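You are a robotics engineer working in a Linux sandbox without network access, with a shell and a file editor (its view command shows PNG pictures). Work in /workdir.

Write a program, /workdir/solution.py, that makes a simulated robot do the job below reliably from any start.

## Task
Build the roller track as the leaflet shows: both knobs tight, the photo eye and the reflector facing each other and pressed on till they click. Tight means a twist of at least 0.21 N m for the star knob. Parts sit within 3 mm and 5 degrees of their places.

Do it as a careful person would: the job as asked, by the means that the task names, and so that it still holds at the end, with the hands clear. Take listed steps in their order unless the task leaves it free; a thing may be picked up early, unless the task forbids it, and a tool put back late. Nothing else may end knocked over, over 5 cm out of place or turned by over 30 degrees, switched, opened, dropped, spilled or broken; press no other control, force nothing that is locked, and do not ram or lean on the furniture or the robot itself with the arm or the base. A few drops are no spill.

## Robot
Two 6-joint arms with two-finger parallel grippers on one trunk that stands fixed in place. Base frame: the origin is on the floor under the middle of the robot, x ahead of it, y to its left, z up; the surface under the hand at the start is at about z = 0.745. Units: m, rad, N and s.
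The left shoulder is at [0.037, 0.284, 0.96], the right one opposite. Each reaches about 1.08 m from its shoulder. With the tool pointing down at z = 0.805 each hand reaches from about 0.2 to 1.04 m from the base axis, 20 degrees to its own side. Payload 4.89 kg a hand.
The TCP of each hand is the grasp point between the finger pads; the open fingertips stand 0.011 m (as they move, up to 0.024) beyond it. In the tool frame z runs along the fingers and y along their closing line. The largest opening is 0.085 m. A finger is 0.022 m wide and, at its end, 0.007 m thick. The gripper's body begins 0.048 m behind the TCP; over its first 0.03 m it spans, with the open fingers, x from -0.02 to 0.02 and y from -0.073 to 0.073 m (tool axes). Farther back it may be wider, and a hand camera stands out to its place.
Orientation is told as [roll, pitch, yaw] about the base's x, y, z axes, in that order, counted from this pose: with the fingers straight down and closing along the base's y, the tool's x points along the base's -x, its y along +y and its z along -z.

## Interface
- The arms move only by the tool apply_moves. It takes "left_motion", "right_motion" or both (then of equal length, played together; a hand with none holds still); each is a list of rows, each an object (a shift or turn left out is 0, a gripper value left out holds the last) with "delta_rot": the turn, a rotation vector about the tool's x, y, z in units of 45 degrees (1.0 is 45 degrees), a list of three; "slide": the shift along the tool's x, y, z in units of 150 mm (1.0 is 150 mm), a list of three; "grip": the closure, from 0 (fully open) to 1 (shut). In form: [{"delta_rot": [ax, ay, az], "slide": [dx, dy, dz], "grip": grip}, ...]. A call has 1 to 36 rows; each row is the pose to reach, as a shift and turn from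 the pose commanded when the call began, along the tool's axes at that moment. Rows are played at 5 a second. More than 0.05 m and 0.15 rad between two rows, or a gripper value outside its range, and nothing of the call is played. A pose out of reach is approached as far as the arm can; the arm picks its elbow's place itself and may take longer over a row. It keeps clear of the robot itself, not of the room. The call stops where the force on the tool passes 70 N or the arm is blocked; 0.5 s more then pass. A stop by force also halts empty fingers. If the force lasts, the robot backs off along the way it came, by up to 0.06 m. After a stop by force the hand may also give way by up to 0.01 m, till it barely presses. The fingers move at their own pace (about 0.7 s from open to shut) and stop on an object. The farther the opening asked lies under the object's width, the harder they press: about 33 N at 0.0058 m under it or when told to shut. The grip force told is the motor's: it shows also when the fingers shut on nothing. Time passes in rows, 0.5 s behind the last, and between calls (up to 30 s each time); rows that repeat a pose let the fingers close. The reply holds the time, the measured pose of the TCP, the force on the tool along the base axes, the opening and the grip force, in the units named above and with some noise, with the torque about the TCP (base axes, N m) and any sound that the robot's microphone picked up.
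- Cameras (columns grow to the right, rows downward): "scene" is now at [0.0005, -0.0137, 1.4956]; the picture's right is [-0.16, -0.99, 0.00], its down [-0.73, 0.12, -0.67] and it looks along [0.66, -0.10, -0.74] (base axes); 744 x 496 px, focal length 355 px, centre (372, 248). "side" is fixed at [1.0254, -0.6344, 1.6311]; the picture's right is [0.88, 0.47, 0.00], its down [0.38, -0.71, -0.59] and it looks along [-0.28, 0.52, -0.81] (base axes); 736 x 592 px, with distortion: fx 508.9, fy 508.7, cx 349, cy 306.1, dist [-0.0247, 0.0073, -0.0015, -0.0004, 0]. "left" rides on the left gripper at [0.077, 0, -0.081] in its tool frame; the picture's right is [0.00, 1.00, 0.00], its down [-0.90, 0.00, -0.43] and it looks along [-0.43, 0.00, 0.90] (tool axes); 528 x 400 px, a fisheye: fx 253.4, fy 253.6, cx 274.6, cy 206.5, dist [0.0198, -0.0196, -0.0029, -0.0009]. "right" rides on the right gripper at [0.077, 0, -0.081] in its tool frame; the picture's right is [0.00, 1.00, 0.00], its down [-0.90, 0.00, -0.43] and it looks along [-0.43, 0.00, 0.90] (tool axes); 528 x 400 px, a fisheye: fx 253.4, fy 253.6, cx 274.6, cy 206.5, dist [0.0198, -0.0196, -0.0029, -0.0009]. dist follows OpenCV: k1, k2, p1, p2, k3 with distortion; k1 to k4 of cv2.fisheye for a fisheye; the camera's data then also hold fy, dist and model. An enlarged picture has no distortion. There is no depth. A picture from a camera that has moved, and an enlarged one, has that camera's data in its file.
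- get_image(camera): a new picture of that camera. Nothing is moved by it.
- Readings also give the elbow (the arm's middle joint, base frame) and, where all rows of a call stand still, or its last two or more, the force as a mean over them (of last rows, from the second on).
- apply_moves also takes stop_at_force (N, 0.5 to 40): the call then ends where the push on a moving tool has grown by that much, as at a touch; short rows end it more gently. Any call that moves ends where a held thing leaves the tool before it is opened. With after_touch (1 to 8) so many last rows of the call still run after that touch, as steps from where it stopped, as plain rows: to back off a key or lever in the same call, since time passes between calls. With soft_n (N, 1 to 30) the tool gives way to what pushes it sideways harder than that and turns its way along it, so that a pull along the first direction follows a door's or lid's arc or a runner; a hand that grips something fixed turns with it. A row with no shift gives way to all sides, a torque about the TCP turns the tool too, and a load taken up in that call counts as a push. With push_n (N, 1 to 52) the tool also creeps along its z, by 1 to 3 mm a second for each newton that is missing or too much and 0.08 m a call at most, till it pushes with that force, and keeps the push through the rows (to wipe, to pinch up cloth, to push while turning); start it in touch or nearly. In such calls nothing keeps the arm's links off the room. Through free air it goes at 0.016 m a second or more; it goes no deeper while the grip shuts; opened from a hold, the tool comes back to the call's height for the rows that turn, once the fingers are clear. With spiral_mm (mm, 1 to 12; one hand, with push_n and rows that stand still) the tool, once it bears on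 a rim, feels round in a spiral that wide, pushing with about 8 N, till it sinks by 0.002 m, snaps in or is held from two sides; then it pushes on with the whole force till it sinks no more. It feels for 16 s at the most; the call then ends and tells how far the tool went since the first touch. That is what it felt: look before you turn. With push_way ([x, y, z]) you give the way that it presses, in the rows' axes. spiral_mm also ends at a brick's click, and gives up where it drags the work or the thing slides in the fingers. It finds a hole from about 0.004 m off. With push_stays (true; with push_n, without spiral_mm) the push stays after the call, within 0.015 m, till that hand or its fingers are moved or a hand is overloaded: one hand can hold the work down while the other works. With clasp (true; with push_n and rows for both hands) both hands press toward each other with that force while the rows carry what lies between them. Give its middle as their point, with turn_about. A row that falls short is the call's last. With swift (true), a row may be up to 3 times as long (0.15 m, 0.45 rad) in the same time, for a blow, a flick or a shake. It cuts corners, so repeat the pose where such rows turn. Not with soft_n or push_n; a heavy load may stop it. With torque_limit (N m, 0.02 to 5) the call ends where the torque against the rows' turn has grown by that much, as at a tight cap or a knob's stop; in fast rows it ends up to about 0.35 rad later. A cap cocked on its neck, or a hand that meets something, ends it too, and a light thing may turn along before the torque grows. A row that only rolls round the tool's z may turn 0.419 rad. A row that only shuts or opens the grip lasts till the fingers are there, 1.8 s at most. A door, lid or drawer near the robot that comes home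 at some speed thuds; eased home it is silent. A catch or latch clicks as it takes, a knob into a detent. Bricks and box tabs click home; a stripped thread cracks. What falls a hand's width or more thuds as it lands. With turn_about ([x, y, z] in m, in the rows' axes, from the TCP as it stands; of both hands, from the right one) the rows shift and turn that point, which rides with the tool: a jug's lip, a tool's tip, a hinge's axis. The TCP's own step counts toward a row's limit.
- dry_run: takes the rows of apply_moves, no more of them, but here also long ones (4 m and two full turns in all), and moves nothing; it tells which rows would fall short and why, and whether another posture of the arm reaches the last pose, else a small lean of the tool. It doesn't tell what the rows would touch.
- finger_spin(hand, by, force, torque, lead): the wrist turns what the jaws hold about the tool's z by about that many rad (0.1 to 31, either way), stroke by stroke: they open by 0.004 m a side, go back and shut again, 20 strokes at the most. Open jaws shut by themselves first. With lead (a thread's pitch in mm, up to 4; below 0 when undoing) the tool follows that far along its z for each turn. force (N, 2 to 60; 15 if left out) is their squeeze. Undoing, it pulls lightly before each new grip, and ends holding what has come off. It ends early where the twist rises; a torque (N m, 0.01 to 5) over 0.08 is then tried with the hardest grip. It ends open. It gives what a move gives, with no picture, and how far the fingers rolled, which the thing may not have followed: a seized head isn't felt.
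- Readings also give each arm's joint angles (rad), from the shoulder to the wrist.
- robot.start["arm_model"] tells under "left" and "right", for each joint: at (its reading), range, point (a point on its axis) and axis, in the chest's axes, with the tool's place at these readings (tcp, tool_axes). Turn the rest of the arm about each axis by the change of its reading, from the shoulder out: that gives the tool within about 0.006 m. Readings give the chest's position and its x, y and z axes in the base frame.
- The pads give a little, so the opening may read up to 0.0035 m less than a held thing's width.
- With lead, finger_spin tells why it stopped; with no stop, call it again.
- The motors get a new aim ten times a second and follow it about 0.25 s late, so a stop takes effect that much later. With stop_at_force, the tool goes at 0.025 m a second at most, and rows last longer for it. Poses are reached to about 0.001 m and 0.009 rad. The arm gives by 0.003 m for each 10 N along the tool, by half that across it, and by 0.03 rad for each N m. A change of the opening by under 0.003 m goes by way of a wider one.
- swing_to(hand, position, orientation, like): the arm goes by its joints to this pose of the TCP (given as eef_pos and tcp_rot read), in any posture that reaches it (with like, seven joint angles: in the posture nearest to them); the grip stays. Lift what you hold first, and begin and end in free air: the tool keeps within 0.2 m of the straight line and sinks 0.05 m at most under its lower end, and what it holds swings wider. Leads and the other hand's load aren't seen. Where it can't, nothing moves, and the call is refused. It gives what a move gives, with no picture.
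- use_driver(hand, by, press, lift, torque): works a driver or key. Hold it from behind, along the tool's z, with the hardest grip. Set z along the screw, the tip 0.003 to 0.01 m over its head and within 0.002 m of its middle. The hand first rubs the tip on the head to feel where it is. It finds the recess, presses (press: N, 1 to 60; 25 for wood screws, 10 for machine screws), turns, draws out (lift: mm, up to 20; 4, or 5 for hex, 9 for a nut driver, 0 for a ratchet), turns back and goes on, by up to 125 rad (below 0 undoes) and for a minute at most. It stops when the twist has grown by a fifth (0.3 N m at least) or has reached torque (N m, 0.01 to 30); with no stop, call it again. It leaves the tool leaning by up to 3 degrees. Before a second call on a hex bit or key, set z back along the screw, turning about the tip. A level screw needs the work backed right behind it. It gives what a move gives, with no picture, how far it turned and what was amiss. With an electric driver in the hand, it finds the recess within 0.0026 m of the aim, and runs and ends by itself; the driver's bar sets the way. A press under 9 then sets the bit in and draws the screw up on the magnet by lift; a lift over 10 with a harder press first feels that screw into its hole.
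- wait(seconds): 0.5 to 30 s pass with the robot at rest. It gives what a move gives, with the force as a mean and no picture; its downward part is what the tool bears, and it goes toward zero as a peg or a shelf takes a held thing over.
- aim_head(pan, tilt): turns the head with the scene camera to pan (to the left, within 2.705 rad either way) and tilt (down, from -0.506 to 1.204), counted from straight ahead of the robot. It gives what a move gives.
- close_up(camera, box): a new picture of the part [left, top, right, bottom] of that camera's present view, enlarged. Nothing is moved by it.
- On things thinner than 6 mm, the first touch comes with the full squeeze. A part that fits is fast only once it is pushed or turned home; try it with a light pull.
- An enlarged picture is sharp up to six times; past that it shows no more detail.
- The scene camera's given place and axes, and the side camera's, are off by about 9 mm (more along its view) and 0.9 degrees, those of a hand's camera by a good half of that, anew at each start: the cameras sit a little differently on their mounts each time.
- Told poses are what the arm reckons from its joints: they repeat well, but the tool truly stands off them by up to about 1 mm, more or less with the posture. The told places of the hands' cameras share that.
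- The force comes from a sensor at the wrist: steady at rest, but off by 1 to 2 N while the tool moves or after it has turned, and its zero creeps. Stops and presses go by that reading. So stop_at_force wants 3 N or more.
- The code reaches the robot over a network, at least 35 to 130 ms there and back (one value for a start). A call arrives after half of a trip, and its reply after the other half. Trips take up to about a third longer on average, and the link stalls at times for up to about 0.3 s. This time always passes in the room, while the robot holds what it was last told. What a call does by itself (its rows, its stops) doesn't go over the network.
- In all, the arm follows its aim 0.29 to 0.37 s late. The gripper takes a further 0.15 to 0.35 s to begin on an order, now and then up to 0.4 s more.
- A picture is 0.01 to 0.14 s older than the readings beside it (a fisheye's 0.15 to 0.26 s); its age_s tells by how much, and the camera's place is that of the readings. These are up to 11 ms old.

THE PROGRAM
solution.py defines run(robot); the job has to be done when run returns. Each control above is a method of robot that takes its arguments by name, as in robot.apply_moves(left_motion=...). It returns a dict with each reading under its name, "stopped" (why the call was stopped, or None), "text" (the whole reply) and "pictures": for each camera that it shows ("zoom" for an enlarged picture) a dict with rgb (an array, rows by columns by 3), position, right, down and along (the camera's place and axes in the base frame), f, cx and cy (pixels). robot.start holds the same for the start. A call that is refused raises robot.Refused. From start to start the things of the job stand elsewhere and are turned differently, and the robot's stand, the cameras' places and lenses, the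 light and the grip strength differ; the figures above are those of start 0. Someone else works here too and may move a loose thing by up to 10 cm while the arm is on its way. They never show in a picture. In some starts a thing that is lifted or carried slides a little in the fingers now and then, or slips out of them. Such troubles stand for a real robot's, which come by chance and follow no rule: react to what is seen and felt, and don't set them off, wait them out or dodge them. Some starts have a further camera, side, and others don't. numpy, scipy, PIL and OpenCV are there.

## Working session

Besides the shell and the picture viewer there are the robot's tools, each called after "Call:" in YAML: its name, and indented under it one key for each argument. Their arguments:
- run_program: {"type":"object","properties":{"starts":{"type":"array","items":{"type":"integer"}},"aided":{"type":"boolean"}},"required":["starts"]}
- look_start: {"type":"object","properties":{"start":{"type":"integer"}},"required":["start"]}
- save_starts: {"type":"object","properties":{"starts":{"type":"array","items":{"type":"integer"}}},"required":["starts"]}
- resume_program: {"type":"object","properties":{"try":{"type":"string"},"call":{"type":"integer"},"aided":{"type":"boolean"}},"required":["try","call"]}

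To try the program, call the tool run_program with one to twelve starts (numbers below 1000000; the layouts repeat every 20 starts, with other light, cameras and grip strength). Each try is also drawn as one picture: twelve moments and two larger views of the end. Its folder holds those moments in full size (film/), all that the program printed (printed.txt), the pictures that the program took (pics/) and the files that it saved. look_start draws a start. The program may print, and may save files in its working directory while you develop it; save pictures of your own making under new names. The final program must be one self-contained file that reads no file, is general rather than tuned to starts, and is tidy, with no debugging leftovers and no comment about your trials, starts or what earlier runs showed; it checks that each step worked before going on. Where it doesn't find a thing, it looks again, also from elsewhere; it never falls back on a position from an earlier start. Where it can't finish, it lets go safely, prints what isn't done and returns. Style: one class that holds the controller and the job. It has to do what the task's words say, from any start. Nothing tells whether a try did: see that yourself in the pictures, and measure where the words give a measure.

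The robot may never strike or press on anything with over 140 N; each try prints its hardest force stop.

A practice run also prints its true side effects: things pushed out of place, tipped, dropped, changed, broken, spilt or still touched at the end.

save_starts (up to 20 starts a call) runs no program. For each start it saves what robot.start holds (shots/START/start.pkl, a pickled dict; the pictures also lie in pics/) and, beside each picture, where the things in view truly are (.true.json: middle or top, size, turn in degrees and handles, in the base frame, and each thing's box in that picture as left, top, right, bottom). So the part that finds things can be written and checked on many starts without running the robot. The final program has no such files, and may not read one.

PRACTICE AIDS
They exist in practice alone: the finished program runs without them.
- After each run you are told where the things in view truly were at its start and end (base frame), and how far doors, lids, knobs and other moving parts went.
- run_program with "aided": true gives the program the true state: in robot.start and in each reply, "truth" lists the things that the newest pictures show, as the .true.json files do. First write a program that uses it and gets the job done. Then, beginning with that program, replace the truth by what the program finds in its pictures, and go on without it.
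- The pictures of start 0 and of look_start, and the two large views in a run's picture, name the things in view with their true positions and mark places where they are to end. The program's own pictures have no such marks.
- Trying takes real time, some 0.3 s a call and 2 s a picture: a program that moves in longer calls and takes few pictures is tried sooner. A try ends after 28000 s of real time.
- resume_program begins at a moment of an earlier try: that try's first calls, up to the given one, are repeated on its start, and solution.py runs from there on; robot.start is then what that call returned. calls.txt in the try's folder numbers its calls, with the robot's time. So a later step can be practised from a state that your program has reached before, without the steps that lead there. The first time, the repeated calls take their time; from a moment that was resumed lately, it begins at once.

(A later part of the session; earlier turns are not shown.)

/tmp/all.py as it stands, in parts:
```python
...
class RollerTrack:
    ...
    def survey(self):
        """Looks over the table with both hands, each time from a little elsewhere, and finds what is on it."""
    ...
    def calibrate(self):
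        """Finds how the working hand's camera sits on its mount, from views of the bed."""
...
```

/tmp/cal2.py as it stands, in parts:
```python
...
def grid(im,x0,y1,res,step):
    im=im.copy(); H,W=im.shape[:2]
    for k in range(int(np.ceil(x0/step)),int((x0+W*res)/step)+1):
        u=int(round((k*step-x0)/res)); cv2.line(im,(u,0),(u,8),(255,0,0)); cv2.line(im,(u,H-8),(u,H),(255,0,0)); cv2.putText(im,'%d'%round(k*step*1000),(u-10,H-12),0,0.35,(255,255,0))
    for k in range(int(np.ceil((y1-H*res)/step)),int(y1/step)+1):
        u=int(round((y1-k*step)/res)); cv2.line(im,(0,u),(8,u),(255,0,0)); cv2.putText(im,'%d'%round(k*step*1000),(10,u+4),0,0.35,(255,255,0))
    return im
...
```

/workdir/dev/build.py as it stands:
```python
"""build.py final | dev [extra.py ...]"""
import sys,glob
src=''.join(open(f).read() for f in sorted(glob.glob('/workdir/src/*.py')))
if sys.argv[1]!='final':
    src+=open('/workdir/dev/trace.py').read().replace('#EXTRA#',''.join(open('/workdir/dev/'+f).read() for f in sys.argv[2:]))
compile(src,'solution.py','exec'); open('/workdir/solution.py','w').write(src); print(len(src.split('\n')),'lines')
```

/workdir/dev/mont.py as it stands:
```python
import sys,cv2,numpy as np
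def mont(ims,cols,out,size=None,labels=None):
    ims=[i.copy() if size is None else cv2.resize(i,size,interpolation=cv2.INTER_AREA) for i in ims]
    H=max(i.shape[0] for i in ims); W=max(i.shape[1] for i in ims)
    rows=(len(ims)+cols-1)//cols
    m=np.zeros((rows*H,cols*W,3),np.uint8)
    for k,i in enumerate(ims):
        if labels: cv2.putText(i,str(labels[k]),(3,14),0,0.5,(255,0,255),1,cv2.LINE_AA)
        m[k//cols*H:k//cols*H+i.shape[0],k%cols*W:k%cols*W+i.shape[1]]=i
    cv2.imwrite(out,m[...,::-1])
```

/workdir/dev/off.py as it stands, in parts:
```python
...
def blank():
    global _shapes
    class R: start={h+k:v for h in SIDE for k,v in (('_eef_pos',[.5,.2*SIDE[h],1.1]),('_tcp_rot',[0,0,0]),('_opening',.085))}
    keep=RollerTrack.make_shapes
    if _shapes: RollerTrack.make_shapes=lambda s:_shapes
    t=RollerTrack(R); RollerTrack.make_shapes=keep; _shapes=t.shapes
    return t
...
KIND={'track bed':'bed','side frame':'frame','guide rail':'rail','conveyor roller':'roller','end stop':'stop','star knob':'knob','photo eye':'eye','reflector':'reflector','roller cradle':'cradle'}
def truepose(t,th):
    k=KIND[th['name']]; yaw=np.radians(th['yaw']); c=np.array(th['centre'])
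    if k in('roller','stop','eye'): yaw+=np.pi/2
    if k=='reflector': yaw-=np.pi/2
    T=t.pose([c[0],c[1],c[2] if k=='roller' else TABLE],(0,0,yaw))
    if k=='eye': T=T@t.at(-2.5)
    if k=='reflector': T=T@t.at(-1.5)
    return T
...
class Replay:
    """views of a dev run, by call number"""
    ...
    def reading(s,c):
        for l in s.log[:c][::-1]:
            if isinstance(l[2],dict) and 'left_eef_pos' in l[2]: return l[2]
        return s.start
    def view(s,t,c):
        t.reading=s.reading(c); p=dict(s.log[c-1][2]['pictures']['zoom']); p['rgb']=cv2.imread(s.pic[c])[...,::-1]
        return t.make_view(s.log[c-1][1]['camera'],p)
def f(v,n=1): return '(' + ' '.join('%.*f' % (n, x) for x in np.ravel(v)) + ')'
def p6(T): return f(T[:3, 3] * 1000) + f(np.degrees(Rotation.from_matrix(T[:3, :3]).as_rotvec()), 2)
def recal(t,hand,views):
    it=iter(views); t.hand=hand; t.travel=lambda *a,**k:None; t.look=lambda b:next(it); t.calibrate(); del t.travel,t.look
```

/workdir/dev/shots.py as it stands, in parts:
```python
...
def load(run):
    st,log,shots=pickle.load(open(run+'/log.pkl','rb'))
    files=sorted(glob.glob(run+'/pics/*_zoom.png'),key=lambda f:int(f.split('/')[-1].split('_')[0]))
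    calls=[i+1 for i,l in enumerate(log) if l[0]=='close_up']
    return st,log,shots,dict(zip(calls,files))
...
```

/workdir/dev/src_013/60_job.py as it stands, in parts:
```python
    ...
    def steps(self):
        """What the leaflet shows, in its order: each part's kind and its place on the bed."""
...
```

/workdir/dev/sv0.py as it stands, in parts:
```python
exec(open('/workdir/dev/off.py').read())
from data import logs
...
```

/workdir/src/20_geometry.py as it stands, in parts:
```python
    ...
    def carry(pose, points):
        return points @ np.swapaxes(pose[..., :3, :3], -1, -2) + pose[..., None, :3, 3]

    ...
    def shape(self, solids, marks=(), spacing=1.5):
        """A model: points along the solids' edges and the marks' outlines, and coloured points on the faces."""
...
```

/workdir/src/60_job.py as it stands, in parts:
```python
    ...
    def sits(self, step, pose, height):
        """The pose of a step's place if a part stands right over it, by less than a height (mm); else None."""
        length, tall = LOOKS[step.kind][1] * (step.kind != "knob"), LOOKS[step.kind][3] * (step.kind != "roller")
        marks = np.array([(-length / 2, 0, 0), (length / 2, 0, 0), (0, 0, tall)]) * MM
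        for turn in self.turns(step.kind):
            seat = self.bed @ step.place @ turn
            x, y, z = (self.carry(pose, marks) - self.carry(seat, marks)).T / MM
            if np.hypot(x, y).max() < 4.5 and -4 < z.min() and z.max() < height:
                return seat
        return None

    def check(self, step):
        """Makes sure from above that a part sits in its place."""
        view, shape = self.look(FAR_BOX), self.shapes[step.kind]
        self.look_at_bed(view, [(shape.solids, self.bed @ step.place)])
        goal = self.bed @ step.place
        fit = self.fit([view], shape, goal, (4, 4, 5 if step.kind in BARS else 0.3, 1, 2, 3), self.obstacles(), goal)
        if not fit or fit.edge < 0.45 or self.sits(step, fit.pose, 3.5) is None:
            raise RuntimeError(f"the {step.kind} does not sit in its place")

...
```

```bash
cd /workdir && python3 - <<'E'
p='dev/off.py'; s=open(p).read()
s=s[:s.index("def recal")]+'''def recal(t,hand,views):
    it=iter(views); t.hand=hand; t.look_from=lambda *a:next(it); t.calibrate(); del t.look_from
def old_state(p):
    """a controller from a problem of run 013"""
    t=blank(); t.mount=dict(p['mount']); t.table_tint=dict(p['tint']); t.bed=p['bed']; t.hand=p['hand']
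    for st in t.steps[:len(p['built'])]: st.done=True
    t.loose=[Record(kind=x[0],pose=x[1],sure=True,stray=False) if isinstance(x,tuple) else Record(kind=x.kind,pose=x.pose,sure=True,stray=False) for x in p['loose']]
    return t
def state(R,i):
    """a controller from a snapshot of a dev run"""
    if not hasattr(R,'states'): R.states=pickle.load(open(R.dir+'/states.pkl','rb'))
    tag,call,blob,truth=R.states[i]; keep,a=pickle.loads(blob); t=blank(); t.__dict__.update(keep)
    if t.table is not None: t.table=np.unpackbits(t.table)[:t.grid[...,0].size].reshape(t.grid.shape[:2])>0
    t.reading=R.reading(call); return t,tag,call,a,truth
'''
open(p,'w').write(s)
E
cat > /tmp/chk.py <<'E'
exec(open('/workdir/dev/off.py').read())
INV={v:k for k,v in KIND.items()}
for d in sys.argv[1:]:
    R=Replay(d); P=pickle.load(open(R.dir+'/problems.pkl','rb')); out=[]
    for p in P:
        if p['tag']!='check': continue
        t=old_state(p); v=R.view(t,p['call']); t.look=lambda b:v
        step=min([s for s in t.steps if s.kind==p['kind']],key=lambda s:np.linalg.norm((s.place-p['place'])[:3,3])); 
        for s in t.steps: s.done=False
        for s in t.steps:
            if s is step: break
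            s.done=True
        fits=[]; F=t.fit
        def fit(*a): fits.append(F(*a)); return fits[-1]
        t.fit=fit
        try: t.check(step); ok=''
        except RuntimeError as e: ok='FAIL'
        g=np.linalg.inv(t.bed@step.place)@fits[-1].pose
        c=(t.bed@step.place)[:3,3]; th=min([x for x in p['truth'] if x['name']==INV[p['kind']]],key=lambda x:np.linalg.norm(x['centre']-c))
        print(d[-2:],p['call'],p['kind'],'bed e%.2f'%fits[0].edge,p6(g),'e%.2f c%.2f'%(fits[-1].edge,fits[-1].colour),th['centre'][2],ok,flush=True)
E
export OMP_NUM_THREADS=1
(python3 /tmp/chk.py 013_start21 013_start22 013_start24 013_start25 013_start27 > /tmp/c1.txt 2>&1 &) ; python3 /tmp/chk.py 013_start28 013_start30 013_start31 013_start32 013_start34 > /tmp/c2.txt 2>&1; sleep 15; cat /tmp/c1.txt /tmp/c2.txt | sort -k3,3 -s | awk '{print}' | cut -c1-110
```

```text
21 289 eye bed e0.69 (0.2 0.1 -0.0)(0.22 -1.13 0.10) e0.78 c0.98 0.83 
22 308 eye bed e0.72 (-0.2 -0.1 -0.0)(0.01 -0.90 -0.33) e0.77 c0.84 0.83 
25 310 eye bed e0.75 (-0.3 0.3 -0.0)(0.14 -0.29 0.50) e0.79 c0.98 0.83 
27 285 eye bed e0.69 (-0.4 -0.9 0.1)(-0.11 -0.58 -0.11) e0.79 c0.98 0.83 
28 279 eye bed e0.68 (0.6 -0.4 0.1)(-0.12 -0.50 0.45) e0.77 c0.98 0.83 
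30 282 eye bed e0.66 (-0.4 0.4 0.1)(0.06 -0.71 -0.13) e0.76 c0.89 0.83 
31 312 eye bed e0.65 (-0.0 -1.0 -0.0)(-0.01 -0.42 -0.13) e0.69 c0.97 0.83 
32 365 eye bed e0.69 (0.3 -0.7 0.1)(-0.17 1.67 -0.13) e0.78 c0.94 0.83 
21 58 frame bed e0.71 (-0.0 -0.9 1.1)(-0.81 -0.10 0.01) e0.84 c1.00 0.78 
21 78 frame bed e0.76 (0.3 -0.0 0.2)(0.02 -0.06 -0.13) e0.83 c1.00 0.78 
22 56 frame bed e0.73 (-0.0 -0.5 1.3)(-0.02 0.08 -0.23) e0.84 c1.00 0.78 
22 74 frame bed e0.74 (0.2 -0.0 0.1)(0.01 0.21 -0.10) e0.84 c1.00 0.78 
24 56 frame bed e0.72 (0.0 0.2 0.8)(-0.02 -0.08 0.21) e0.85 c0.95 0.78 
25 55 frame bed e0.84 (0.4 0.3 0.4)(0.07 -0.10 0.02) e0.85 c0.98 0.78 
25 71 frame bed e0.75 (0.5 0.0 0.7)(0.06 -0.20 -0.11) e0.84 c0.98 0.78 
27 55 frame bed e0.73 (-0.0 -0.7 0.7)(-1.25 0.09 -0.03) e0.86 c1.00 0.78 
27 71 frame bed e0.70 (0.1 0.4 0.5)(0.06 0.11 -0.20) e0.84 c1.00 0.78 
28 55 frame bed e0.73 (0.1 -0.4 0.5)(0.04 -0.07 -0.14) e0.79 c0.99 0.78 
28 71 frame bed e0.70 (-0.5 -0.2 -0.1)(-0.03 0.10 0.01) e0.76 c1.00 0.78 
30 64 frame bed e0.69 (0.6 -0.3 1.5)(0.03 -0.20 -0.14) e0.78 c1.00 0.78 
30 94 frame bed e0.70 (-0.3 -0.5 0.3)(0.02 -0.20 0.09) e0.78 c1.00 0.78 
31 55 frame bed e0.67 (-0.3 0.2 0.8)(0.00 -0.08 -0.00) e0.82 c0.98 0.78 
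31 77 frame bed e0.69 (-0.3 0.2 0.2)(-0.01 0.02 0.19) e0.84 c0.92 0.78 
32 55 frame bed e0.68 (-0.2 -0.1 0.9)(0.04 0.03 0.26) e0.80 c1.00 0.78 
32 83 frame bed e0.69 (-0.2 0.1 0.4)(0.04 0.14 0.09) e0.81 c1.00 0.78 
34 63 frame bed e0.64 (0.3 -0.2 0.9)(0.18 0.01 0.09) e0.81 c0.99 0.78 
34 80 frame bed e0.65 (-0.2 0.7 0.2)(0.39 -0.01 0.12) e0.82 c0.97 0.78 
21 255 knob bed e0.65 (0.5 0.5 -0.0)(0.19 0.12 -0.23) e0.70 c0.88 0.823 
21 274 knob bed e0.64 (-0.1 0.4 -0.0)(0.02 0.46 0.15) e0.69 c0.88 0.823 
22 276 knob bed e0.66 (0.4 0.6 -0.0)(0.20 0.09 0.18) e0.72 c0.87 0.823 
22 294 knob bed e0.68 (-0.1 0.5 -0.0)(0.15 0.33 -0.09) e0.66 c0.88 0.823 
25 275 knob bed e0.77 (-0.2 -0.5 -0.0)(-0.06 -0.37 0.17) e0.73 c0.89 0.823 
25 292 knob bed e0.77 (-0.5 -0.3 -0.0)(0.10 -0.22 0.11) e0.54 c0.86 0.823 
27 245 knob bed e0.65 (0.7 0.2 -0.0)(-0.01 -0.29 0.05) e0.57 c0.81 0.823 
27 264 knob bed e0.68 (0.4 0.3 -0.0)(-0.14 0.00 -0.00) e0.55 c0.05 0.823 
28 220 knob bed e0.68 (0.6 0.7 0.0)(-0.04 -0.05 0.14) e0.60 c0.87 0.823 
28 264 knob bed e0.70 (0.6 0.7 -0.0)(-0.01 0.45 0.20) e0.69 c0.88 0.823 
30 250 knob bed e0.63 (0.1 0.2 -0.0)(-0.03 0.87 0.20) e0.59 c0.85 0.823 
30 267 knob bed e0.63 (-0.3 0.6 -0.0)(-0.06 0.62 -0.26) e0.69 c0.84 0.823 
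31 280 knob bed e0.60 (0.9 -0.2 -0.1)(0.12 0.34 -0.18) e0.72 c0.92 0.823 
31 297 knob bed e0.64 (1.2 -0.5 -0.0)(-0.14 0.23 -0.17) e0.67 c0.85 0.823 
32 331 knob bed e0.70 (0.9 -0.1 -0.0)(-0.19 -0.36 -0.13) e0.67 c0.85 0.823 
32 349 knob bed e0.71 (0.5 0.0 -0.0)(-0.21 0.48 0.05) e0.70 c0.84 0.823 
21 191 rail bed e0.66 (-0.2 0.1 1.2)(0.01 0.23 -0.29) e0.85 c1.00 0.806 
21 238 rail bed e0.68 (0.2 -0.4 0.4)(0.01 0.18 0.10) e0.88 c1.00 0.806 
22 209 rail bed e0.67 (-0.2 -0.3 1.1)(0.01 0.03 0.02) e0.87 c1.00 0.806 
22 230 rail bed e0.72 (-0.7 -0.2 0.9)(0.01 0.26 -0.15) e0.88 c1.00 0.806 
25 187 rail bed e0.73 (-0.0 -0.1 -0.6)(-0.00 0.88 0.09) e0.89 c1.00 0.806 
25 209 rail bed e0.74 (0.5 0.4 -0.3)(-0.01 0.30 0.08) e0.87 c1.00 0.806 
27 188 rail bed e0.68 (-0.1 0.2 0.7)(0.00 0.39 -0.06) e0.85 c1.00 0.806 
27 227 rail bed e0.68 (0.1 0.1 2.0)(0.00 0.35 -0.06) e0.89 c1.00 0.806 
28 187 rail bed e0.70 (0.2 -0.2 -2.0)(0.01 -0.47 0.04) e0.83 c1.00 0.806 
28 203 rail bed e0.70 (0.2 -0.7 -2.6)(0.01 -0.62 0.08) e0.87 c1.00 0.806 FAIL
30 208 rail bed e0.69 (-0.1 0.5 1.3)(-0.01 0.56 -0.29) e0.89 c1.00 0.806 
30 232 rail bed e0.69 (-0.3 -0.7 3.4)(0.01 0.13 0.28) e0.87 c1.00 0.806 FAIL
31 215 rail bed e0.68 (0.2 0.1 1.2)(0.00 0.07 -0.07) e0.83 c1.00 0.806 
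31 261 rail bed e0.62 (0.6 0.5 2.2)(-0.01 -0.16 0.00) e0.83 c1.00 0.806 
32 246 rail bed e0.69 (-0.4 0.2 2.6)(0.00 0.35 0.16) e0.86 c1.00 0.806 
32 311 rail bed e0.67 (-0.1 -0.5 1.3)(0.00 0.11 -0.04) e0.89 c1.00 0.806 
21 312 reflector bed e0.69 (0.1 -0.7 0.0)(0.07 0.30 0.36) e0.78 c0.91 0.83 
22 323 reflector bed e0.72 (1.0 -0.4 -0.0)(-0.10 -0.82 0.12) e0.85 c0.96 0.83 
25 324 reflector bed e0.73 (1.1 -0.0 -0.0)(-0.12 -0.46 0.27) e0.87 c1.00 0.83 
27 300 reflector bed e0.68 (0.6 0.3 -0.0)(0.06 0.14 0.44) e0.74 c0.91 0.83 
28 293 reflector bed e0.71 (-0.5 0.3 0.0)(-0.01 0.07 0.05) e0.82 c1.00 0.83 
30 297 reflector bed e0.68 (0.4 -0.2 0.1)(0.01 -0.14 -0.69) e0.83 c0.98 0.83 
31 326 reflector bed e0.67 (0.2 1.0 0.1)(-0.16 0.88 0.08) e0.81 c1.00 0.83 
32 379 reflector bed e0.73 (-1.5 1.3 0.1)(0.21 1.66 0.63) e0.84 c1.00 0.83 
21 92 roller bed e0.77 (-0.1 -0.5 -0.0)(0.01 1.14 -0.15) e0.73 c0.92 0.791 
21 107 roller bed e0.75 (0.0 -0.4 0.1)(0.02 1.06 -0.16) e0.73 c0.92 0.791 
21 121 roller bed e0.72 (0.4 -0.1 0.1)(0.04 1.03 0.15) e0.71 c0.90 0.791 
21 141 roller bed e0.66 (-2.1 0.3 0.1)(-0.08 -1.77 -0.31) e0.70 c0.98 0.791 
21 157 roller bed e0.69 (-2.0 -0.5 0.1)(-0.09 -0.84 -0.20) e0.71 c0.95 0.791 
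22 117 roller bed e0.77 (-0.2 0.0 0.1)(0.05 1.06 0.22) e0.72 c0.95 0.791 
22 132 roller bed e0.76 (-0.7 -0.5 0.1)(0.04 1.08 -0.01) e0.74 c0.93 0.791 
22 147 roller bed e0.73 (-0.6 -0.4 0.0)(0.02 1.03 -0.27) e0.70 c0.94 0.791 
22 161 roller bed e0.72 (0.4 -0.4 0.0)(0.02 0.96 0.01) e0.69 c0.94 0.791 
22 177 roller bed e0.72 (0.1 -0.0 0.0)(0.03 1.77 0.05) e0.72 c0.99 0.791 
25 86 roller bed e0.72 (-0.7 0.2 0.0)(-0.01 1.11 -0.16) e0.73 c0.88 0.791 
25 101 roller bed e0.73 (-1.0 0.0 0.0)(0.02 0.94 0.11) e0.74 c0.93 0.791 
25 122 roller bed e0.71 (0.5 0.5 0.0)(0.01 1.06 -0.15) e0.74 c0.92 0.791 
25 139 roller bed e0.72 (-0.3 0.4 0.0)(0.00 0.91 -0.14) e0.72 c0.90 0.791 
25 154 roller bed e0.70 (0.3 -0.1 0.0)(-0.02 -1.11 0.03) e0.74 c1.00 0.791 
27 91 roller bed e0.73 (-0.0 0.0 0.1)(-0.00 1.09 0.23) e0.66 c0.99 0.791 
27 105 roller bed e0.67 (1.2 -0.2 -0.0)(0.01 -0.81 -0.18) e0.73 c0.82 0.791 
27 120 roller bed e0.68 (-0.4 0.3 0.0)(0.02 0.94 -0.18) e0.65 c0.83 0.791 
27 136 roller bed e0.68 (-0.1 0.3 0.0)(0.01 1.08 -0.18) e0.65 c1.00 0.791 
27 150 roller bed e0.69 (2.2 0.3 0.1)(-0.01 0.99 -0.17) e0.74 c0.94 0.791 
28 87 roller bed e0.74 (-0.0 0.3 0.0)(0.00 0.95 -0.05) e0.67 c0.99 0.791 
28 101 roller bed e0.75 (-2.2 0.2 0.1)(-0.00 -2.10 -0.10) e0.77 c0.99 0.791 
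28 117 roller bed e0.72 (0.2 0.5 0.1)(0.03 1.08 0.30) e0.73 c1.00 0.791 
28 131 roller bed e0.70 (-0.3 -0.2 0.1)(0.00 1.00 0.19) e0.73 c0.99 0.791 
28 148 roller bed e0.69 (-2.3 -0.0 0.1)(0.03 -1.81 0.01) e0.76 c0.99 0.791 
30 108 roller bed e0.70 (0.4 -0.4 0.0)(-0.01 1.06 -0.02) e0.64 c0.94 0.791 
30 123 roller bed e0.70 (0.3 -0.1 0.0)(-0.01 0.95 -0.20) e0.67 c0.94 0.791 
30 143 roller bed e0.68 (-0.6 -0.3 0.1)(0.01 0.92 -0.03) e0.68 c0.98 0.791 
30 157 roller bed e0.69 (-0.3 -0.0 0.1)(-0.01 0.92 -0.30) e0.68 c0.97 0.791 
30 172 roller bed e0.71 (-0.5 -0.3 0.1)(-0.01 -1.01 0.01) e0.68 c1.00 0.791 
31 92 roller bed e0.69 (0.5 0.1 0.1)(0.03 0.89 -0.18) e0.69 c0.98 0.791 
31 106 roller bed e0.68 (0.4 0.4 0.1)(0.02 1.15 0.04) e0.69 c1.00 0.791 
31 120 roller bed e0.68 (0.4 0.3 0.1)(0.00 1.13 0.08) e0.71 c1.00 0.791 
31 139 roller bed e0.63 (-0.8 -0.3 0.1)(-0.08 0.98 -0.51) e0.68 c0.99 0.791 
31 181 roller bed e0.68 (0.0 0.5 0.1)(0.04 1.34 -0.03) e0.71 c1.00 0.791 
32 98 roller bed e0.67 (0.1 0.6 -0.0)(0.02 -0.44 -0.09) e0.68 c0.86 0.791 
32 117 roller bed e0.70 (0.1 0.1 0.0)(0.01 0.98 -0.25) e0.67 c1.00 0.791 
32 133 roller bed e0.68 (0.2 0.4 0.0)(-0.00 1.03 0.25) e0.66 c1.00 0.791 
32 149 roller bed e0.67 (2.1 -0.4 0.0)(0.01 0.90 -0.51) e0.67 c0.92 0.791 
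32 163 roller bed e0.71 (1.1 -0.3 -0.0)(-0.01 1.14 0.08) e0.71 c1.00 0.791 
34 98 roller bed e0.66 (-0.0 0.3 0.1)(0.07 0.71 0.01) e0.67 c0.76 0.791 
34 116 roller bed e0.65 (-0.6 -0.1 0.1)(0.06 0.82 0.12) e0.69 c0.84 0.791 
34 133 roller bed e0.65 (-2.2 0.2 0.1)(0.05 -1.48 -0.01) e0.72 c0.85 0.791 
21 174 stop bed e0.67 (-0.3 -0.2 -0.0)(-0.17 -0.03 -0.30) e0.68 c0.97 0.789 
22 193 stop bed e0.69 (0.3 0.5 -0.0)(0.14 0.66 0.17) e0.70 c1.00 0.789 
25 170 stop bed e0.71 (-0.4 0.4 -0.1)(0.36 0.74 0.02) e0.76 c1.00 0.789 
27 166 stop bed e0.68 (0.5 -0.0 -0.0)(-0.07 0.44 -0.31) e0.69 c0.89 0.789 
28 164 stop bed e0.70 (0.1 -0.0 -0.1)(-0.14 -0.62 0.27) e0.74 c1.00 0.789 
30 191 stop bed e0.71 (-0.2 -0.3 -0.0)(-0.22 0.16 0.10) e0.71 c1.00 0.789 
31 199 stop bed e0.69 (-1.0 0.4 -0.0)(0.13 1.16 -0.01) e0.73 c1.00 0.789 
32 229 stop bed e0.65 (-1.0 -0.4 -0.0)(-0.46 -0.20 0.22) e0.70 c1.00 0.789 
```

```bash
cd /workdir && sed -i 's/and -4 < z.min() and z.max() < height:/and -6 < z.min() and z.max() < height:/; s/self.sits(step, fit.pose, 3.5) is None/self.sits(step, fit.pose, 6) is None/' src/60_job.py
cat > /tmp/srv.py <<'E'
exec(open('/workdir/dev/off.py').read())
INV={v:k for k,v in KIND.items()}
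for d in sys.argv[1:]:
    R=Replay(d); P=pickle.load(open(R.dir+'/problems.pkl','rb')); calls=sorted(R.pic)
    S=[p for p in P if p['tag']=='survey']
    txt=open(R.dir+'/dev.txt').read().split('\n'); starts=[]
    import re
    for i,l in enumerate(txt):
        if l.startswith('> survey'): starts.append(int(next(re.search(r'#(\d+)',x).group(1) for x in txt[i:] if x.startswith('  #'))))
    t=blank()
    for n,c0 in enumerate(starts):
        if n:
            prev=[p for p in P if p['call']<c0][-1]; tb=t.table; t=old_state(prev); t.clutter=[1]; t.table=tb
            nb=len([p for p in P if p['call']>=c0][0]['built']) if [p for p in P if p['call']>=c0] else len(prev['built'])
            for st in t.steps[:nb]: st.done=True
        it=iter([c for c in calls if c>=c0]); last=[0]
        def look_from(goal,box):
            last[0]=next(it); return R.view(t,last[0])
        t.look_from=look_from
        def use(h): t.hand=h
        t.use=use; t.hand=R.log[[c for c in calls if c>=c0][0]-1][1]['camera']
        ex=[]; t.examine=lambda k,p: ex.append((k,f(p*1000,0)))
        t0=time.time()
        try: t.survey()
        except RuntimeError as e: print(d,c0,'ERR',e); continue
        T={}
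        for l in R.log[c0:last[0]]:
            for x in (l[2].get('truth') or []) if isinstance(l[2],dict) else []: T[(x['name'],tuple(np.round(x['centre'],2)))]=x
        T=list(T.values()); b=[x for x in T if x['name']=='track bed'][0]
        errs=[]
        for th in t.loose:
            c=t.carry(th.pose,t.shapes[th.kind].middle)[0]; errs.append(min(np.hypot(*(x['centre']-c)[:2]) for x in T if x['name']==INV[th.kind])*1000)
        print(d[-2:],c0,'bed',p6(np.linalg.inv(truepose(t,b))@t.bed),'loose',len(t.loose),'of',15-sum(s.done for s in t.steps),'max err %.1f'%max(errs),'clutter',len(t.clutter),'examine',ex,'%.0fs'%(time.time()-t0),flush=True)
E
export OMP_NUM_THREADS=1
(python3 /tmp/srv.py 013_start21 013_start22 013_start24 013_start25 013_start27 > /tmp/c1.txt 2>&1 &) ; python3 /tmp/srv.py 013_start28 013_start30 013_start31 013_start32 013_start34 > /tmp/c2.txt 2>&1; sleep 30; cat /tmp/c1.txt /tmp/c2.txt | cut -c1-250
```

```text
21 2 bed (0.2 0.3 0.0)(0.00 0.00 0.39) loose 15 of 15 max err 3.9 clutter 13 examine [] 16s
21 201 bed (0.1 -0.0 -0.0)(0.03 0.02 0.30) loose 5 of 6 max err 6.1 clutter 9 examine [('rail', '(610 -348 754)'), ('rail', '(612 -348 775)'), ('rail', '(749 514 775)'), ('rail', '(518 -311 775)')] 14s
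22 2 bed (-0.3 -0.0 0.0)(0.00 0.00 -0.24) loose 15 of 15 max err 4.3 clutter 12 examine [] 14s
22 83 bed (-0.2 0.5 -0.0)(-0.02 0.01 -0.47) loose 13 of 13 max err 3.6 clutter 10 examine [] 13s
Traceback (most recent call last):
  File "/tmp/srv.py", line 32, in <module>
    c=t.carry(th.pose,t.shapes[th.kind].middle)[0]; errs.append(min(np.hypot(*(x['centre']-c)[:2]) for x in T if x['name']==INV[th.kind])*1000)
                                                                ~~~^^^^^^^^^^^^^^^^^^^^^^^^^^^^^^^^^^^^^^^^^^^^^^^^^^^^^^^^^^^^^^^^^^^^^^
ValueError: min() iterable argument is empty
28 2 bed (-0.1 -0.3 0.0)(0.00 0.00 -0.13) loose 15 of 15 max err 4.3 clutter 13 examine [] 15s
28 228 bed (-0.8 -0.3 0.0)(0.04 0.01 -0.30) loose 3 of 4 max err 0.7 clutter 16 examine [('knob', '(682 -65 753)'), ('knob', '(198 151 775)'), ('knob', '(198 -401 775)'), ('knob', '(543 663 775)')] 13s
30 2 bed (-0.2 0.3 0.0)(0.00 0.00 0.04) loose 15 of 15 max err 2.8 clutter 13 examine [] 15s
31 2 bed (-0.3 -0.0 0.0)(0.00 0.00 -0.04) loose 15 of 15 max err 4.2 clutter 14 examine [] 15s
31 149 bed (-1.1 0.5 0.0)(0.01 -0.01 -0.01) loose 8 of 9 max err 1.4 clutter 17 examine [('roller', '(386 51 760)'), ('roller', '(386 49 775)')] 15s
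31 225 bed (-1.3 -0.0 0.0)(0.00 0.01 0.07) loose 5 of 6 max err 0.9 clutter 14 examine [('rail', '(530 -328 754)'), ('rail', '(529 -326 775)'), ('rail', '(650 415 775)')] 14s
32 2 bed (-0.1 -0.9 0.0)(0.00 0.00 0.25) loose 15 of 15 max err 3.9 clutter 11 examine [] 14s
Traceback (most recent call last):
  File "/tmp/srv.py", line 32, in <module>
    c=t.carry(th.pose,t.shapes[th.kind].middle)[0]; errs.append(min(np.hypot(*(x['centre']-c)[:2]) for x in T if x['name']==INV[th.kind])*1000)
                                                                ~~~^^^^^^^^^^^^^^^^^^^^^^^^^^^^^^^^^^^^^^^^^^^^^^^^^^^^^^^^^^^^^^^^^^^^^^
ValueError: min() iterable argument is empty
```

```bash
cd /workdir && sed -i 's/errs.append(min(np.hypot(\*(x\[.centre.\]-c)\[:2\]) for x in T if x\[.name.\]==INV\[th.kind\])\*1000)/errs.append(min([np.hypot(*(x["centre"]-c)[:2]) for x in T if x["name"]==INV[th.kind]] or [print("no truth",th.kind,p6(th.pose)) or 0])*1000)/' /tmp/srv.py
export OMP_NUM_THREADS=1
(python3 /tmp/srv.py 013_start22 013_start24 013_start25 013_start27 > /tmp/c1.txt 2>&1 &) ; python3 /tmp/srv.py 013_start32 013_start34 > /tmp/c2.txt 2>&1; sleep 60; cat /tmp/c1.txt /tmp/c2.txt | cut -c1-250
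```

```text
22 2 bed (-0.3 -0.0 0.0)(0.00 0.00 -0.24) loose 15 of 15 max err 4.3 clutter 12 examine [] 15s
22 83 bed (-0.2 0.5 -0.0)(-0.02 0.01 -0.47) loose 13 of 13 max err 3.6 clutter 10 examine [] 13s
no truth cradle (585.2 310.9 745.0)(-0.00 0.01 89.97)
22 238 bed (-1.1 0.4 0.0)(0.00 0.01 -0.39) loose 4 of 5 max err 1.0 clutter 14 examine [('knob', '(702 5 753)'), ('knob', '(193 2 775)'), ('knob', '(543 758 775)'), ('knob', '(567 642 775)')] 13s
24 3 bed (-0.5 0.7 0.0)(0.00 0.00 0.08) loose 15 of 15 max err 2.5 clutter 12 examine [] 16s
24 77 bed (-0.8 0.1 0.0)(-0.03 0.04 0.25) loose 13 of 14 max err 2.5 clutter 11 examine [('frame', '(647 -39 762)'), ('frame', '(1062 -416 775)'), ('frame', '(1066 364 775)'), ('frame', '(869 11 775)')] 17s
24 108 bed (-0.5 0.2 0.0)(-0.06 0.01 0.39) loose 13 of 14 max err 2.8 clutter 16 examine [('frame', '(389 -146 762)'), ('frame', '(1050 -374 775)'), ('frame', '(868 3 775)'), ('frame', '(859 597 775)')] 16s
24 137 bed (-0.6 0.2 0.0)(-0.02 0.03 0.32) loose 13 of 14 max err 2.7 clutter 15 examine [('frame', '(635 -37 762)'), ('frame', '(1056 -386 775)'), ('frame', '(1062 334 775)'), ('frame', '(847 587 775)')] 16s
24 165 bed (-0.8 0.2 0.0)(-0.04 0.03 0.29) loose 13 of 14 max err 270.1 clutter 12 examine [('frame', '(1064 -412 775)'), ('frame', '(1067 369 775)'), ('frame', '(870 11 775)')] 16s
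24 186 bed (-0.6 0.4 0.0)(-0.05 0.02 0.37) loose 13 of 14 max err 2.4 clutter 16 examine [('frame', '(1051 -385 775)'), ('frame', '(868 3 775)'), ('frame', '(598 -33 775)')] 15s
25 2 bed (0.0 1.2 0.0)(0.00 0.00 -0.26) loose 15 of 15 max err 4.6 clutter 10 examine [] 14s
25 217 bed (-0.1 0.7 0.0)(-0.00 0.02 -0.17) loose 4 of 5 max err 3.6 clutter 10 examine [('knob', '(843 128 753)'), ('knob', '(288 -159 775)'), ('knob', '(647 764 775)'), ('knob', '(755 622 775)')] 13s
no truth cradle (685.6 311.3 745.0)(-0.01 0.01 90.05)
25 238 bed (-0.1 0.4 0.0)(-0.02 -0.01 -0.25) loose 4 of 5 max err 2.2 clutter 11 examine [('knob', '(843 128 753)'), ('knob', '(639 757 775)'), ('knob', '(700 -504 775)'), ('knob', '(400 -505 775)')] 12s
32 2 bed (-0.1 -0.9 0.0)(0.00 0.00 0.25) loose 15 of 15 max err 3.9 clutter 11 examine [] 15s
no truth cradle (588.0 355.3 745.0)(0.02 -0.02 89.73)
32 195 bed (-1.5 -1.0 0.0)(-0.02 -0.01 0.36) loose 7 of 8 max err 2.4 clutter 14 examine [('stop', '(509 -59 771)'), ('stop', '(509 -62 775)'), ('stop', '(486 626 775)')] 16s
32 254 bed (-1.7 -0.8 0.0)(-0.00 0.01 0.45) loose 5 of 6 max err 2.6 clutter 11 examine [('rail', '(701 -162 754)'), ('rail', '(703 -162 775)'), ('rail', '(646 606 775)')] 15s
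34 2 bed (-0.3 -0.1 0.0)(0.00 0.00 0.25) loose 15 of 15 max err 2.9 clutter 10 examine [] 16s
no truth cradle (599.1 346.2 745.0)(0.02 -0.03 90.10)
34 136 bed (-0.0 -0.1 0.0)(0.01 -0.04 -179.54) loose 10 of 11 max err 1.0 clutter 10 examine [('roller', '(551 81 760)'), ('roller', '(557 88 775)'), ('roller', '(550 64 775)'), ('roller', '(560 46 775)')] 16s
34 187 bed (-0.2 -0.4 0.0)(-0.01 -0.04 -179.60) loose 9 of 11 max err 3.9 clutter 11 examine [('roller', '(390 0 758)'), ('roller', '(552 92 761)'), ('roller', '(557 89 775)'), ('roller', '(390 -1 775)'), ('roller', '(564 56 775)'), ('roller', '(552 
34 216 bed (-0.1 -0.1 0.0)(0.01 0.03 -179.60) loose 10 of 11 max err 3.1 clutter 12 examine [('roller', '(343 50 758)'), ('roller', '(343 49 775)'), ('roller', '(557 90 775)'), ('roller', '(560 53 775)')] 15s
no truth cradle (599.1 346.5 745.0)(0.02 -0.02 90.03)
34 269 bed (-0.2 -0.1 0.0)(0.01 -0.04 -179.58) loose 10 of 11 max err 9.3 clutter 11 examine [('roller', '(391 -32 759)'), ('roller', '(390 -30 775)'), ('roller', '(558 89 775)'), ('roller', '(551 64 775)')] 15s
```

```bash
cd /workdir && python3 dev/build.py dev
```

```text
1365 lines
```

Call:
run_program:
  starts: [47,48,52,55,56,58]
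  aided: true

```text
start 47: the program ran to its end; ended at 1927 s after 551 calls; force stops 3, the hardest at 104 N; side effects: none; picture: runs/016_start47/film.png
truly, at the start (base frame, m): track bed middle [0.457, -0.025, 0.788], turned -159.0 degrees; side frame middle [0.67, -0.189, 0.762], turned -2.0 degrees; guide rail middle [0.605, -0.282, 0.754], turned 5.0 degrees; side frame middle [0.576, -0.234, 0.762], turned -1.0 degrees; guide rail middle [0.62, -0.39, 0.754], turned 160.0 degrees; conveyor roller middle [0.559, 0.131, 0.757], turned -101.0 degrees; conveyor roller middle [0.307, 0.291, 0.757], turned -162.0 degrees; conveyor roller middle [0.586, 0.236, 0.761], turned 106.0 degrees; conveyor roller middle [0.644, 0.37, 0.757], turned 81.0 degrees; conveyor roller middle [0.739, 0.257, 0.763], turned 0.0 degrees; end stop middle [0.702, 0.09, 0.771], turned 84.0 degrees; star knob middle [0.674, -0.086, 0.753], turned -107.0 degrees; star knob middle [0.787, -0.058, 0.753], turned 83.0 degrees; photo eye middle [0.806, 0.293, 0.76], turned -90.0 degrees; reflector middle [0.679, 0.155, 0.76], turned -1.0 degrees; roller cradle middle [0.635, 0.257, 0.755], turned -90.0 degrees
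truly, at the end (base frame, m): track bed middle [0.457, -0.025, 0.788], turned -159.0 degrees; side frame middle [0.474, -0.068, 0.78], turned 20.0 degrees; guide rail middle [0.441, 0.018, 0.806], turned 21.0 degrees; side frame middle [0.441, 0.018, 0.78], turned 21.0 degrees; guide rail middle [0.474, -0.068, 0.806], turned -160.0 degrees; conveyor roller middle [0.517, -0.003, 0.791], turned 21.0 degrees; conveyor roller middle [0.438, -0.032, 0.791], turned -159.0 degrees; conveyor roller middle [0.399, -0.047, 0.791], turned 20.0 degrees; conveyor roller middle [0.556, 0.012, 0.791], turned -159.0 degrees; conveyor roller middle [0.477, -0.017, 0.791], turned -159.0 degrees; end stop middle [0.36, -0.062, 0.789], turned -159.0 degrees; star knob middle [0.321, -0.027, 0.823], turned -180.0 degrees; star knob middle [0.353, -0.113, 0.823], turned -53.0 degrees; photo eye middle [0.806, 0.293, 0.76], turned -90.0 degrees; reflector middle [0.679, 0.155, 0.76], turned -1.0 degrees; fuse box middle [0.511, -0.815, 0.748], turned -88.0 degrees
roller: the roller is not between the fingers
knob: the knob does not get fast
knob: no knob is found within reach
knob: a move fell short
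knob: no knob is found within reach
knob: a move fell short
knob: a move fell short
knob: a move fell short
knob: no knob is found within reach
Not done: knob, eye, reflector

start 48: the program ran to its end; ended at 969 s after 258 calls; force stops 0; side effects: none; picture: runs/016_start48/film.png
truly, at the start (base frame, m): track bed middle [0.558, -0.026, 0.788], turned -89.0 degrees; side frame middle [0.594, -0.24, 0.762], turned 4.0 degrees; guide rail middle [0.656, -0.354, 0.754], turned -1.0 degrees; side frame middle [0.643, -0.291, 0.762], turned 4.0 degrees; guide rail middle [0.553, -0.472, 0.754], turned 154.0 degrees; conveyor roller middle [0.364, 0.19, 0.757], turned 59.0 degrees; conveyor roller middle [0.534, 0.208, 0.763], turned 0.0 degrees; conveyor roller middle [0.471, 0.38, 0.757], turned 152.0 degrees; conveyor roller middle [0.638, 0.208, 0.763], turned 0.0 degrees; conveyor roller middle [0.721, -0.028, 0.757], turned -171.0 degrees; end stop middle [0.395, -0.084, 0.771], turned 159.0 degrees; star knob middle [0.67, 0.014, 0.753], turned 21.0 degrees; star knob middle [0.733, -0.182, 0.753], turned -87.0 degrees; photo eye middle [0.691, 0.092, 0.76], turned -136.0 degrees; reflector middle [0.745, 0.138, 0.76], turned -22.0 degrees; roller cradle middle [0.586, 0.208, 0.755], turned -90.0 degrees
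truly, at the end (base frame, m): track bed middle [0.558, -0.026, 0.788], turned -89.0 degrees; side frame middle [0.512, -0.027, 0.78], turned 91.0 degrees; guide rail middle [0.604, -0.026, 0.806], turned 91.0 degrees; side frame middle [0.604, -0.026, 0.78], turned 91.0 degrees; guide rail middle [0.512, -0.028, 0.806], turned -89.0 degrees; conveyor roller middle [0.557, 0.079, 0.791], turned -89.0 degrees; conveyor roller middle [0.559, -0.089, 0.791], turned -89.0 degrees; conveyor roller middle [0.558, -0.005, 0.791], turned 91.0 degrees; conveyor roller middle [0.558, -0.047, 0.791], turned -89.0 degrees; conveyor roller middle [0.557, 0.037, 0.791], turned 91.0 degrees; end stop middle [0.559, -0.131, 0.789], turned 91.0 degrees; star knob middle [0.606, -0.153, 0.823], turned -107.0 degrees; star knob middle [0.514, -0.155, 0.823], turned 159.0 degrees; photo eye middle [0.512, 0.101, 0.83], turned -89.0 degrees; reflector middle [0.6, 0.103, 0.83], turned -90.0 degrees; fuse box middle [0.461, -0.865, 0.748], turned -88.0 degrees

start 52: the program ran to its end; ended at 1033 s after 283 calls; force stops 0; side effects: none; picture: runs/016_start52/film.png
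truly, at the start (base frame, m): track bed middle [0.431, 0.064, 0.788], turned -175.0 degrees; side frame middle [0.583, -0.064, 0.762], turned 5.0 degrees; guide rail middle [0.673, -0.307, 0.754], turned 161.0 degrees; side frame middle [0.579, -0.135, 0.762], turned -177.0 degrees; guide rail middle [0.752, -0.197, 0.754], turned -5.0 degrees; conveyor roller middle [0.614, 0.486, 0.757], turned 96.0 degrees; conveyor roller middle [0.327, 0.508, 0.757], turned 92.0 degrees; conveyor roller middle [0.522, 0.226, 0.757], turned -174.0 degrees; conveyor roller middle [0.286, 0.313, 0.757], turned -82.0 degrees; conveyor roller middle [0.69, 0.358, 0.763], turned 0.0 degrees; end stop middle [0.705, 0.116, 0.771], turned -16.0 degrees; star knob middle [0.65, 0.249, 0.753], turned -31.0 degrees; star knob middle [0.618, 0.011, 0.753], turned -90.0 degrees; photo eye middle [0.737, 0.446, 0.76], turned -23.0 degrees; reflector middle [0.64, 0.086, 0.76], turned 141.0 degrees; roller cradle middle [0.586, 0.358, 0.755], turned -90.0 degrees
truly, at the end (base frame, m): track bed middle [0.43, 0.064, 0.788], turned -175.0 degrees; side frame middle [0.434, 0.019, 0.78], turned -174.0 degrees; guide rail middle [0.435, 0.019, 0.806], turned -174.0 degrees; side frame middle [0.425, 0.11, 0.78], turned -175.0 degrees; guide rail middle [0.426, 0.11, 0.806], turned 6.0 degrees; conveyor roller middle [0.493, 0.071, 0.791], turned 6.0 degrees; conveyor roller middle [0.409, 0.063, 0.791], turned 6.0 degrees; conveyor roller middle [0.534, 0.075, 0.791], turned 6.0 degrees; conveyor roller middle [0.367, 0.059, 0.791], turned -175.0 degrees; conveyor roller middle [0.45, 0.067, 0.791], turned -175.0 degrees; end stop middle [0.325, 0.055, 0.789], turned -175.0 degrees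; star knob middle [0.298, 0.098, 0.823], turned -17.0 degrees; star knob middle [0.307, 0.006, 0.823], turned -79.0 degrees; photo eye middle [0.553, 0.12, 0.83], turned -175.0 degrees; reflector middle [0.562, 0.032, 0.83], turned -175.0 degrees; bearing box middle [0.461, -0.82, 0.75], turned -88.0 degrees

start 55: the program ran to its end; ended at 1419 s after 370 calls; force stops 0; side effects: none; picture: runs/016_start55/film.png
truly, at the start (base frame, m): track bed middle [0.511, -0.031, 0.788], turned -86.0 degrees; side frame middle [0.641, -0.514, 0.762], turned -163.0 degrees; guide rail middle [0.63, -0.295, 0.754], turned 10.0 degrees; side frame middle [0.585, -0.228, 0.762], turned 2.0 degrees; guide rail middle [0.54, -0.413, 0.754], turned 0.0 degrees; conveyor roller middle [0.468, 0.26, 0.763], turned -12.0 degrees; conveyor roller middle [0.519, 0.249, 0.763], turned -12.0 degrees; conveyor roller middle [0.361, 0.288, 0.757], turned -7.0 degrees; conveyor roller middle [0.62, 0.227, 0.763], turned -12.0 degrees; conveyor roller middle [0.671, 0.216, 0.763], turned -12.0 degrees; end stop middle [0.676, 0.007, 0.771], turned 73.0 degrees; star knob middle [0.635, -0.066, 0.753], turned -18.0 degrees; star knob middle [0.685, 0.074, 0.753], turned -83.0 degrees; photo eye middle [0.369, -0.001, 0.76], turned 106.0 degrees; reflector middle [0.746, 0.277, 0.76], turned 68.0 degrees; roller cradle middle [0.57, 0.238, 0.755], turned -102.0 degrees
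truly, at the end (base frame, m): track bed middle [0.511, -0.031, 0.788], turned -86.0 degrees; side frame middle [0.465, -0.034, 0.78], turned 94.0 degrees; guide rail middle [0.557, -0.027, 0.806], turned 94.0 degrees; side frame middle [0.556, -0.028, 0.78], turned 94.0 degrees; guide rail middle [0.465, -0.034, 0.806], turned -86.0 degrees; conveyor roller middle [0.514, -0.094, 0.791], turned -86.0 degrees; conveyor roller middle [0.512, -0.051, 0.791], turned -86.0 degrees; conveyor roller middle [0.503, 0.074, 0.791], turned -86.0 degrees; conveyor roller middle [0.506, 0.032, 0.791], turned -86.0 degrees; conveyor roller middle [0.509, -0.01, 0.791], turned -86.0 degrees; end stop middle [0.518, -0.136, 0.789], turned -86.0 degrees; star knob middle [0.474, -0.162, 0.823], turned -150.0 degrees; star knob middle [0.565, -0.155, 0.823], turned 153.0 degrees; photo eye middle [0.459, 0.094, 0.83], turned -86.0 degrees; reflector middle [0.547, 0.1, 0.83], turned -86.0 degrees; fuse box middle [0.461, -0.865, 0.748], turned -88.0 degrees
rail: it slipped out of the fingers
eye: it slipped out of the fingers

start 56: the program ran to its end; ended at 2179 s after 743 calls; force stops 4, the hardest at 100 N; side effects: none; picture: runs/016_start56/film.png
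truly, at the start (base frame, m): track bed middle [0.49, -0.038, 0.788], turned -92.0 degrees; side frame middle [0.642, -0.237, 0.762], turned -1.0 degrees; guide rail middle [0.715, -0.515, 0.754], turned -168.0 degrees; side frame middle [0.661, -0.333, 0.762], turned -177.0 degrees; guide rail middle [0.56, -0.434, 0.754], turned -7.0 degrees; conveyor roller middle [0.446, 0.207, 0.757], turned -170.0 degrees; conveyor roller middle [0.545, 0.217, 0.763], turned 176.0 degrees; conveyor roller middle [0.714, -0.081, 0.757], turned 136.0 degrees; conveyor roller middle [0.684, 0.21, 0.763], turned -2.0 degrees; conveyor roller middle [0.849, 0.255, 0.757], turned 150.0 degrees; end stop middle [0.783, -0.054, 0.771], turned -25.0 degrees; star knob middle [0.723, -0.171, 0.753], turned -173.0 degrees; star knob middle [0.621, -0.186, 0.753], turned 75.0 degrees; photo eye middle [0.762, 0.081, 0.76], turned -27.0 degrees; reflector middle [0.711, 0.074, 0.76], turned -149.0 degrees; roller cradle middle [0.632, 0.212, 0.755], turned -92.0 degrees
truly, at the end (base frame, m): track bed middle [0.489, -0.038, 0.788], turned -92.0 degrees; side frame middle [0.536, -0.04, 0.78], turned 87.0 degrees; guide rail middle [0.535, -0.04, 0.806], turned 87.0 degrees; side frame middle [0.443, -0.036, 0.78], turned -93.0 degrees; guide rail middle [0.443, -0.036, 0.806], turned 88.0 degrees; conveyor roller middle [0.495, 0.067, 0.791], turned 87.0 degrees; conveyor roller middle [0.487, -0.101, 0.791], turned 87.0 degrees; conveyor roller middle [0.493, 0.026, 0.791], turned 87.0 degrees; conveyor roller middle [0.489, -0.059, 0.791], turned -93.0 degrees; conveyor roller middle [0.491, -0.017, 0.791], turned 87.0 degrees; end stop middle [0.484, -0.143, 0.789], turned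 -93.0 degrees; star knob middle [0.438, -0.164, 0.823], turned 64.0 degrees; star knob middle [0.744, -0.136, 0.753], turned 22.0 degrees; photo eye middle [0.762, 0.081, 0.76], turned -27.0 degrees; reflector middle [0.711, 0.074, 0.76], turned -149.0 degrees; fuse box middle [0.511, -0.865, 0.748], turned -88.0 degrees
knob: the knob does not get fast
knob: the knob does not go into its place
knob: a move fell short
knob: a move fell short
knob: the knob does not go into its place
knob: a move fell short
knob: a move fell short
knob: it slipped out of the fingers
Not done: knob, knob, eye, reflector

start 58: the program ran to its end; ended at 1263 s after 341 calls; force stops 0; side effects: none; picture: runs/016_start58/film.png
truly, at the start (base frame, m): track bed middle [0.655, -0.031, 0.788], turned -90.0 degrees; side frame middle [0.706, -0.227, 0.762], turned 4.0 degrees; guide rail middle [0.685, -0.35, 0.754], turned 1.0 degrees; side frame middle [0.736, -0.296, 0.762], turned -4.0 degrees; guide rail middle [0.732, -0.421, 0.754], turned 176.0 degrees; conveyor roller middle [0.536, 0.276, 0.757], turned -85.0 degrees; conveyor roller middle [0.373, -0.043, 0.757], turned -160.0 degrees; conveyor roller middle [0.686, 0.208, 0.763], turned 0.0 degrees; conveyor roller middle [0.922, 0.26, 0.757], turned -19.0 degrees; conveyor roller middle [0.817, 0.13, 0.757], turned -45.0 degrees; end stop middle [0.81, 0.036, 0.771], turned 105.0 degrees; star knob middle [0.797, -0.061, 0.753], turned 164.0 degrees; star knob middle [0.772, -0.153, 0.753], turned 44.0 degrees; photo eye middle [0.845, -0.132, 0.76], turned -46.0 degrees; reflector middle [0.708, 0.306, 0.76], turned -69.0 degrees; roller cradle middle [0.686, 0.208, 0.755], turned -90.0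 degrees
truly, at the end (base frame, m): track bed middle [0.655, -0.031, 0.788], turned -90.0 degrees; side frame middle [0.701, -0.032, 0.78], turned 90.0 degrees; guide rail middle [0.609, -0.031, 0.806], turned 90.0 degrees; side frame middle [0.609, -0.031, 0.78], turned 90.0 degrees; guide rail middle [0.701, -0.032, 0.806], turned 90.0 degrees; conveyor roller middle [0.655, 0.032, 0.791], turned -90.0 degrees; conveyor roller middle [0.656, -0.01, 0.791], turned 90.0 degrees; conveyor roller middle [0.655, -0.052, 0.791], turned -91.0 degrees; conveyor roller middle [0.656, 0.073, 0.791], turned -90.0 degrees; conveyor roller middle [0.655, -0.095, 0.791], turned -90.0 degrees; end stop middle [0.655, -0.136, 0.789], turned 90.0 degrees; star knob middle [0.608, -0.159, 0.823], turned 25.0 degrees; star knob middle [0.7, -0.159, 0.823], turned -79.0 degrees; photo eye middle [0.612, 0.097, 0.83], turned -90.0 degrees; reflector middle [0.7, 0.097, 0.83], turned -91.0 degrees; fuse box middle [0.561, -0.865, 0.748], turned -88.0 degrees
roller: it slipped out of the fingers
rail: the rail is not between the fingers
```

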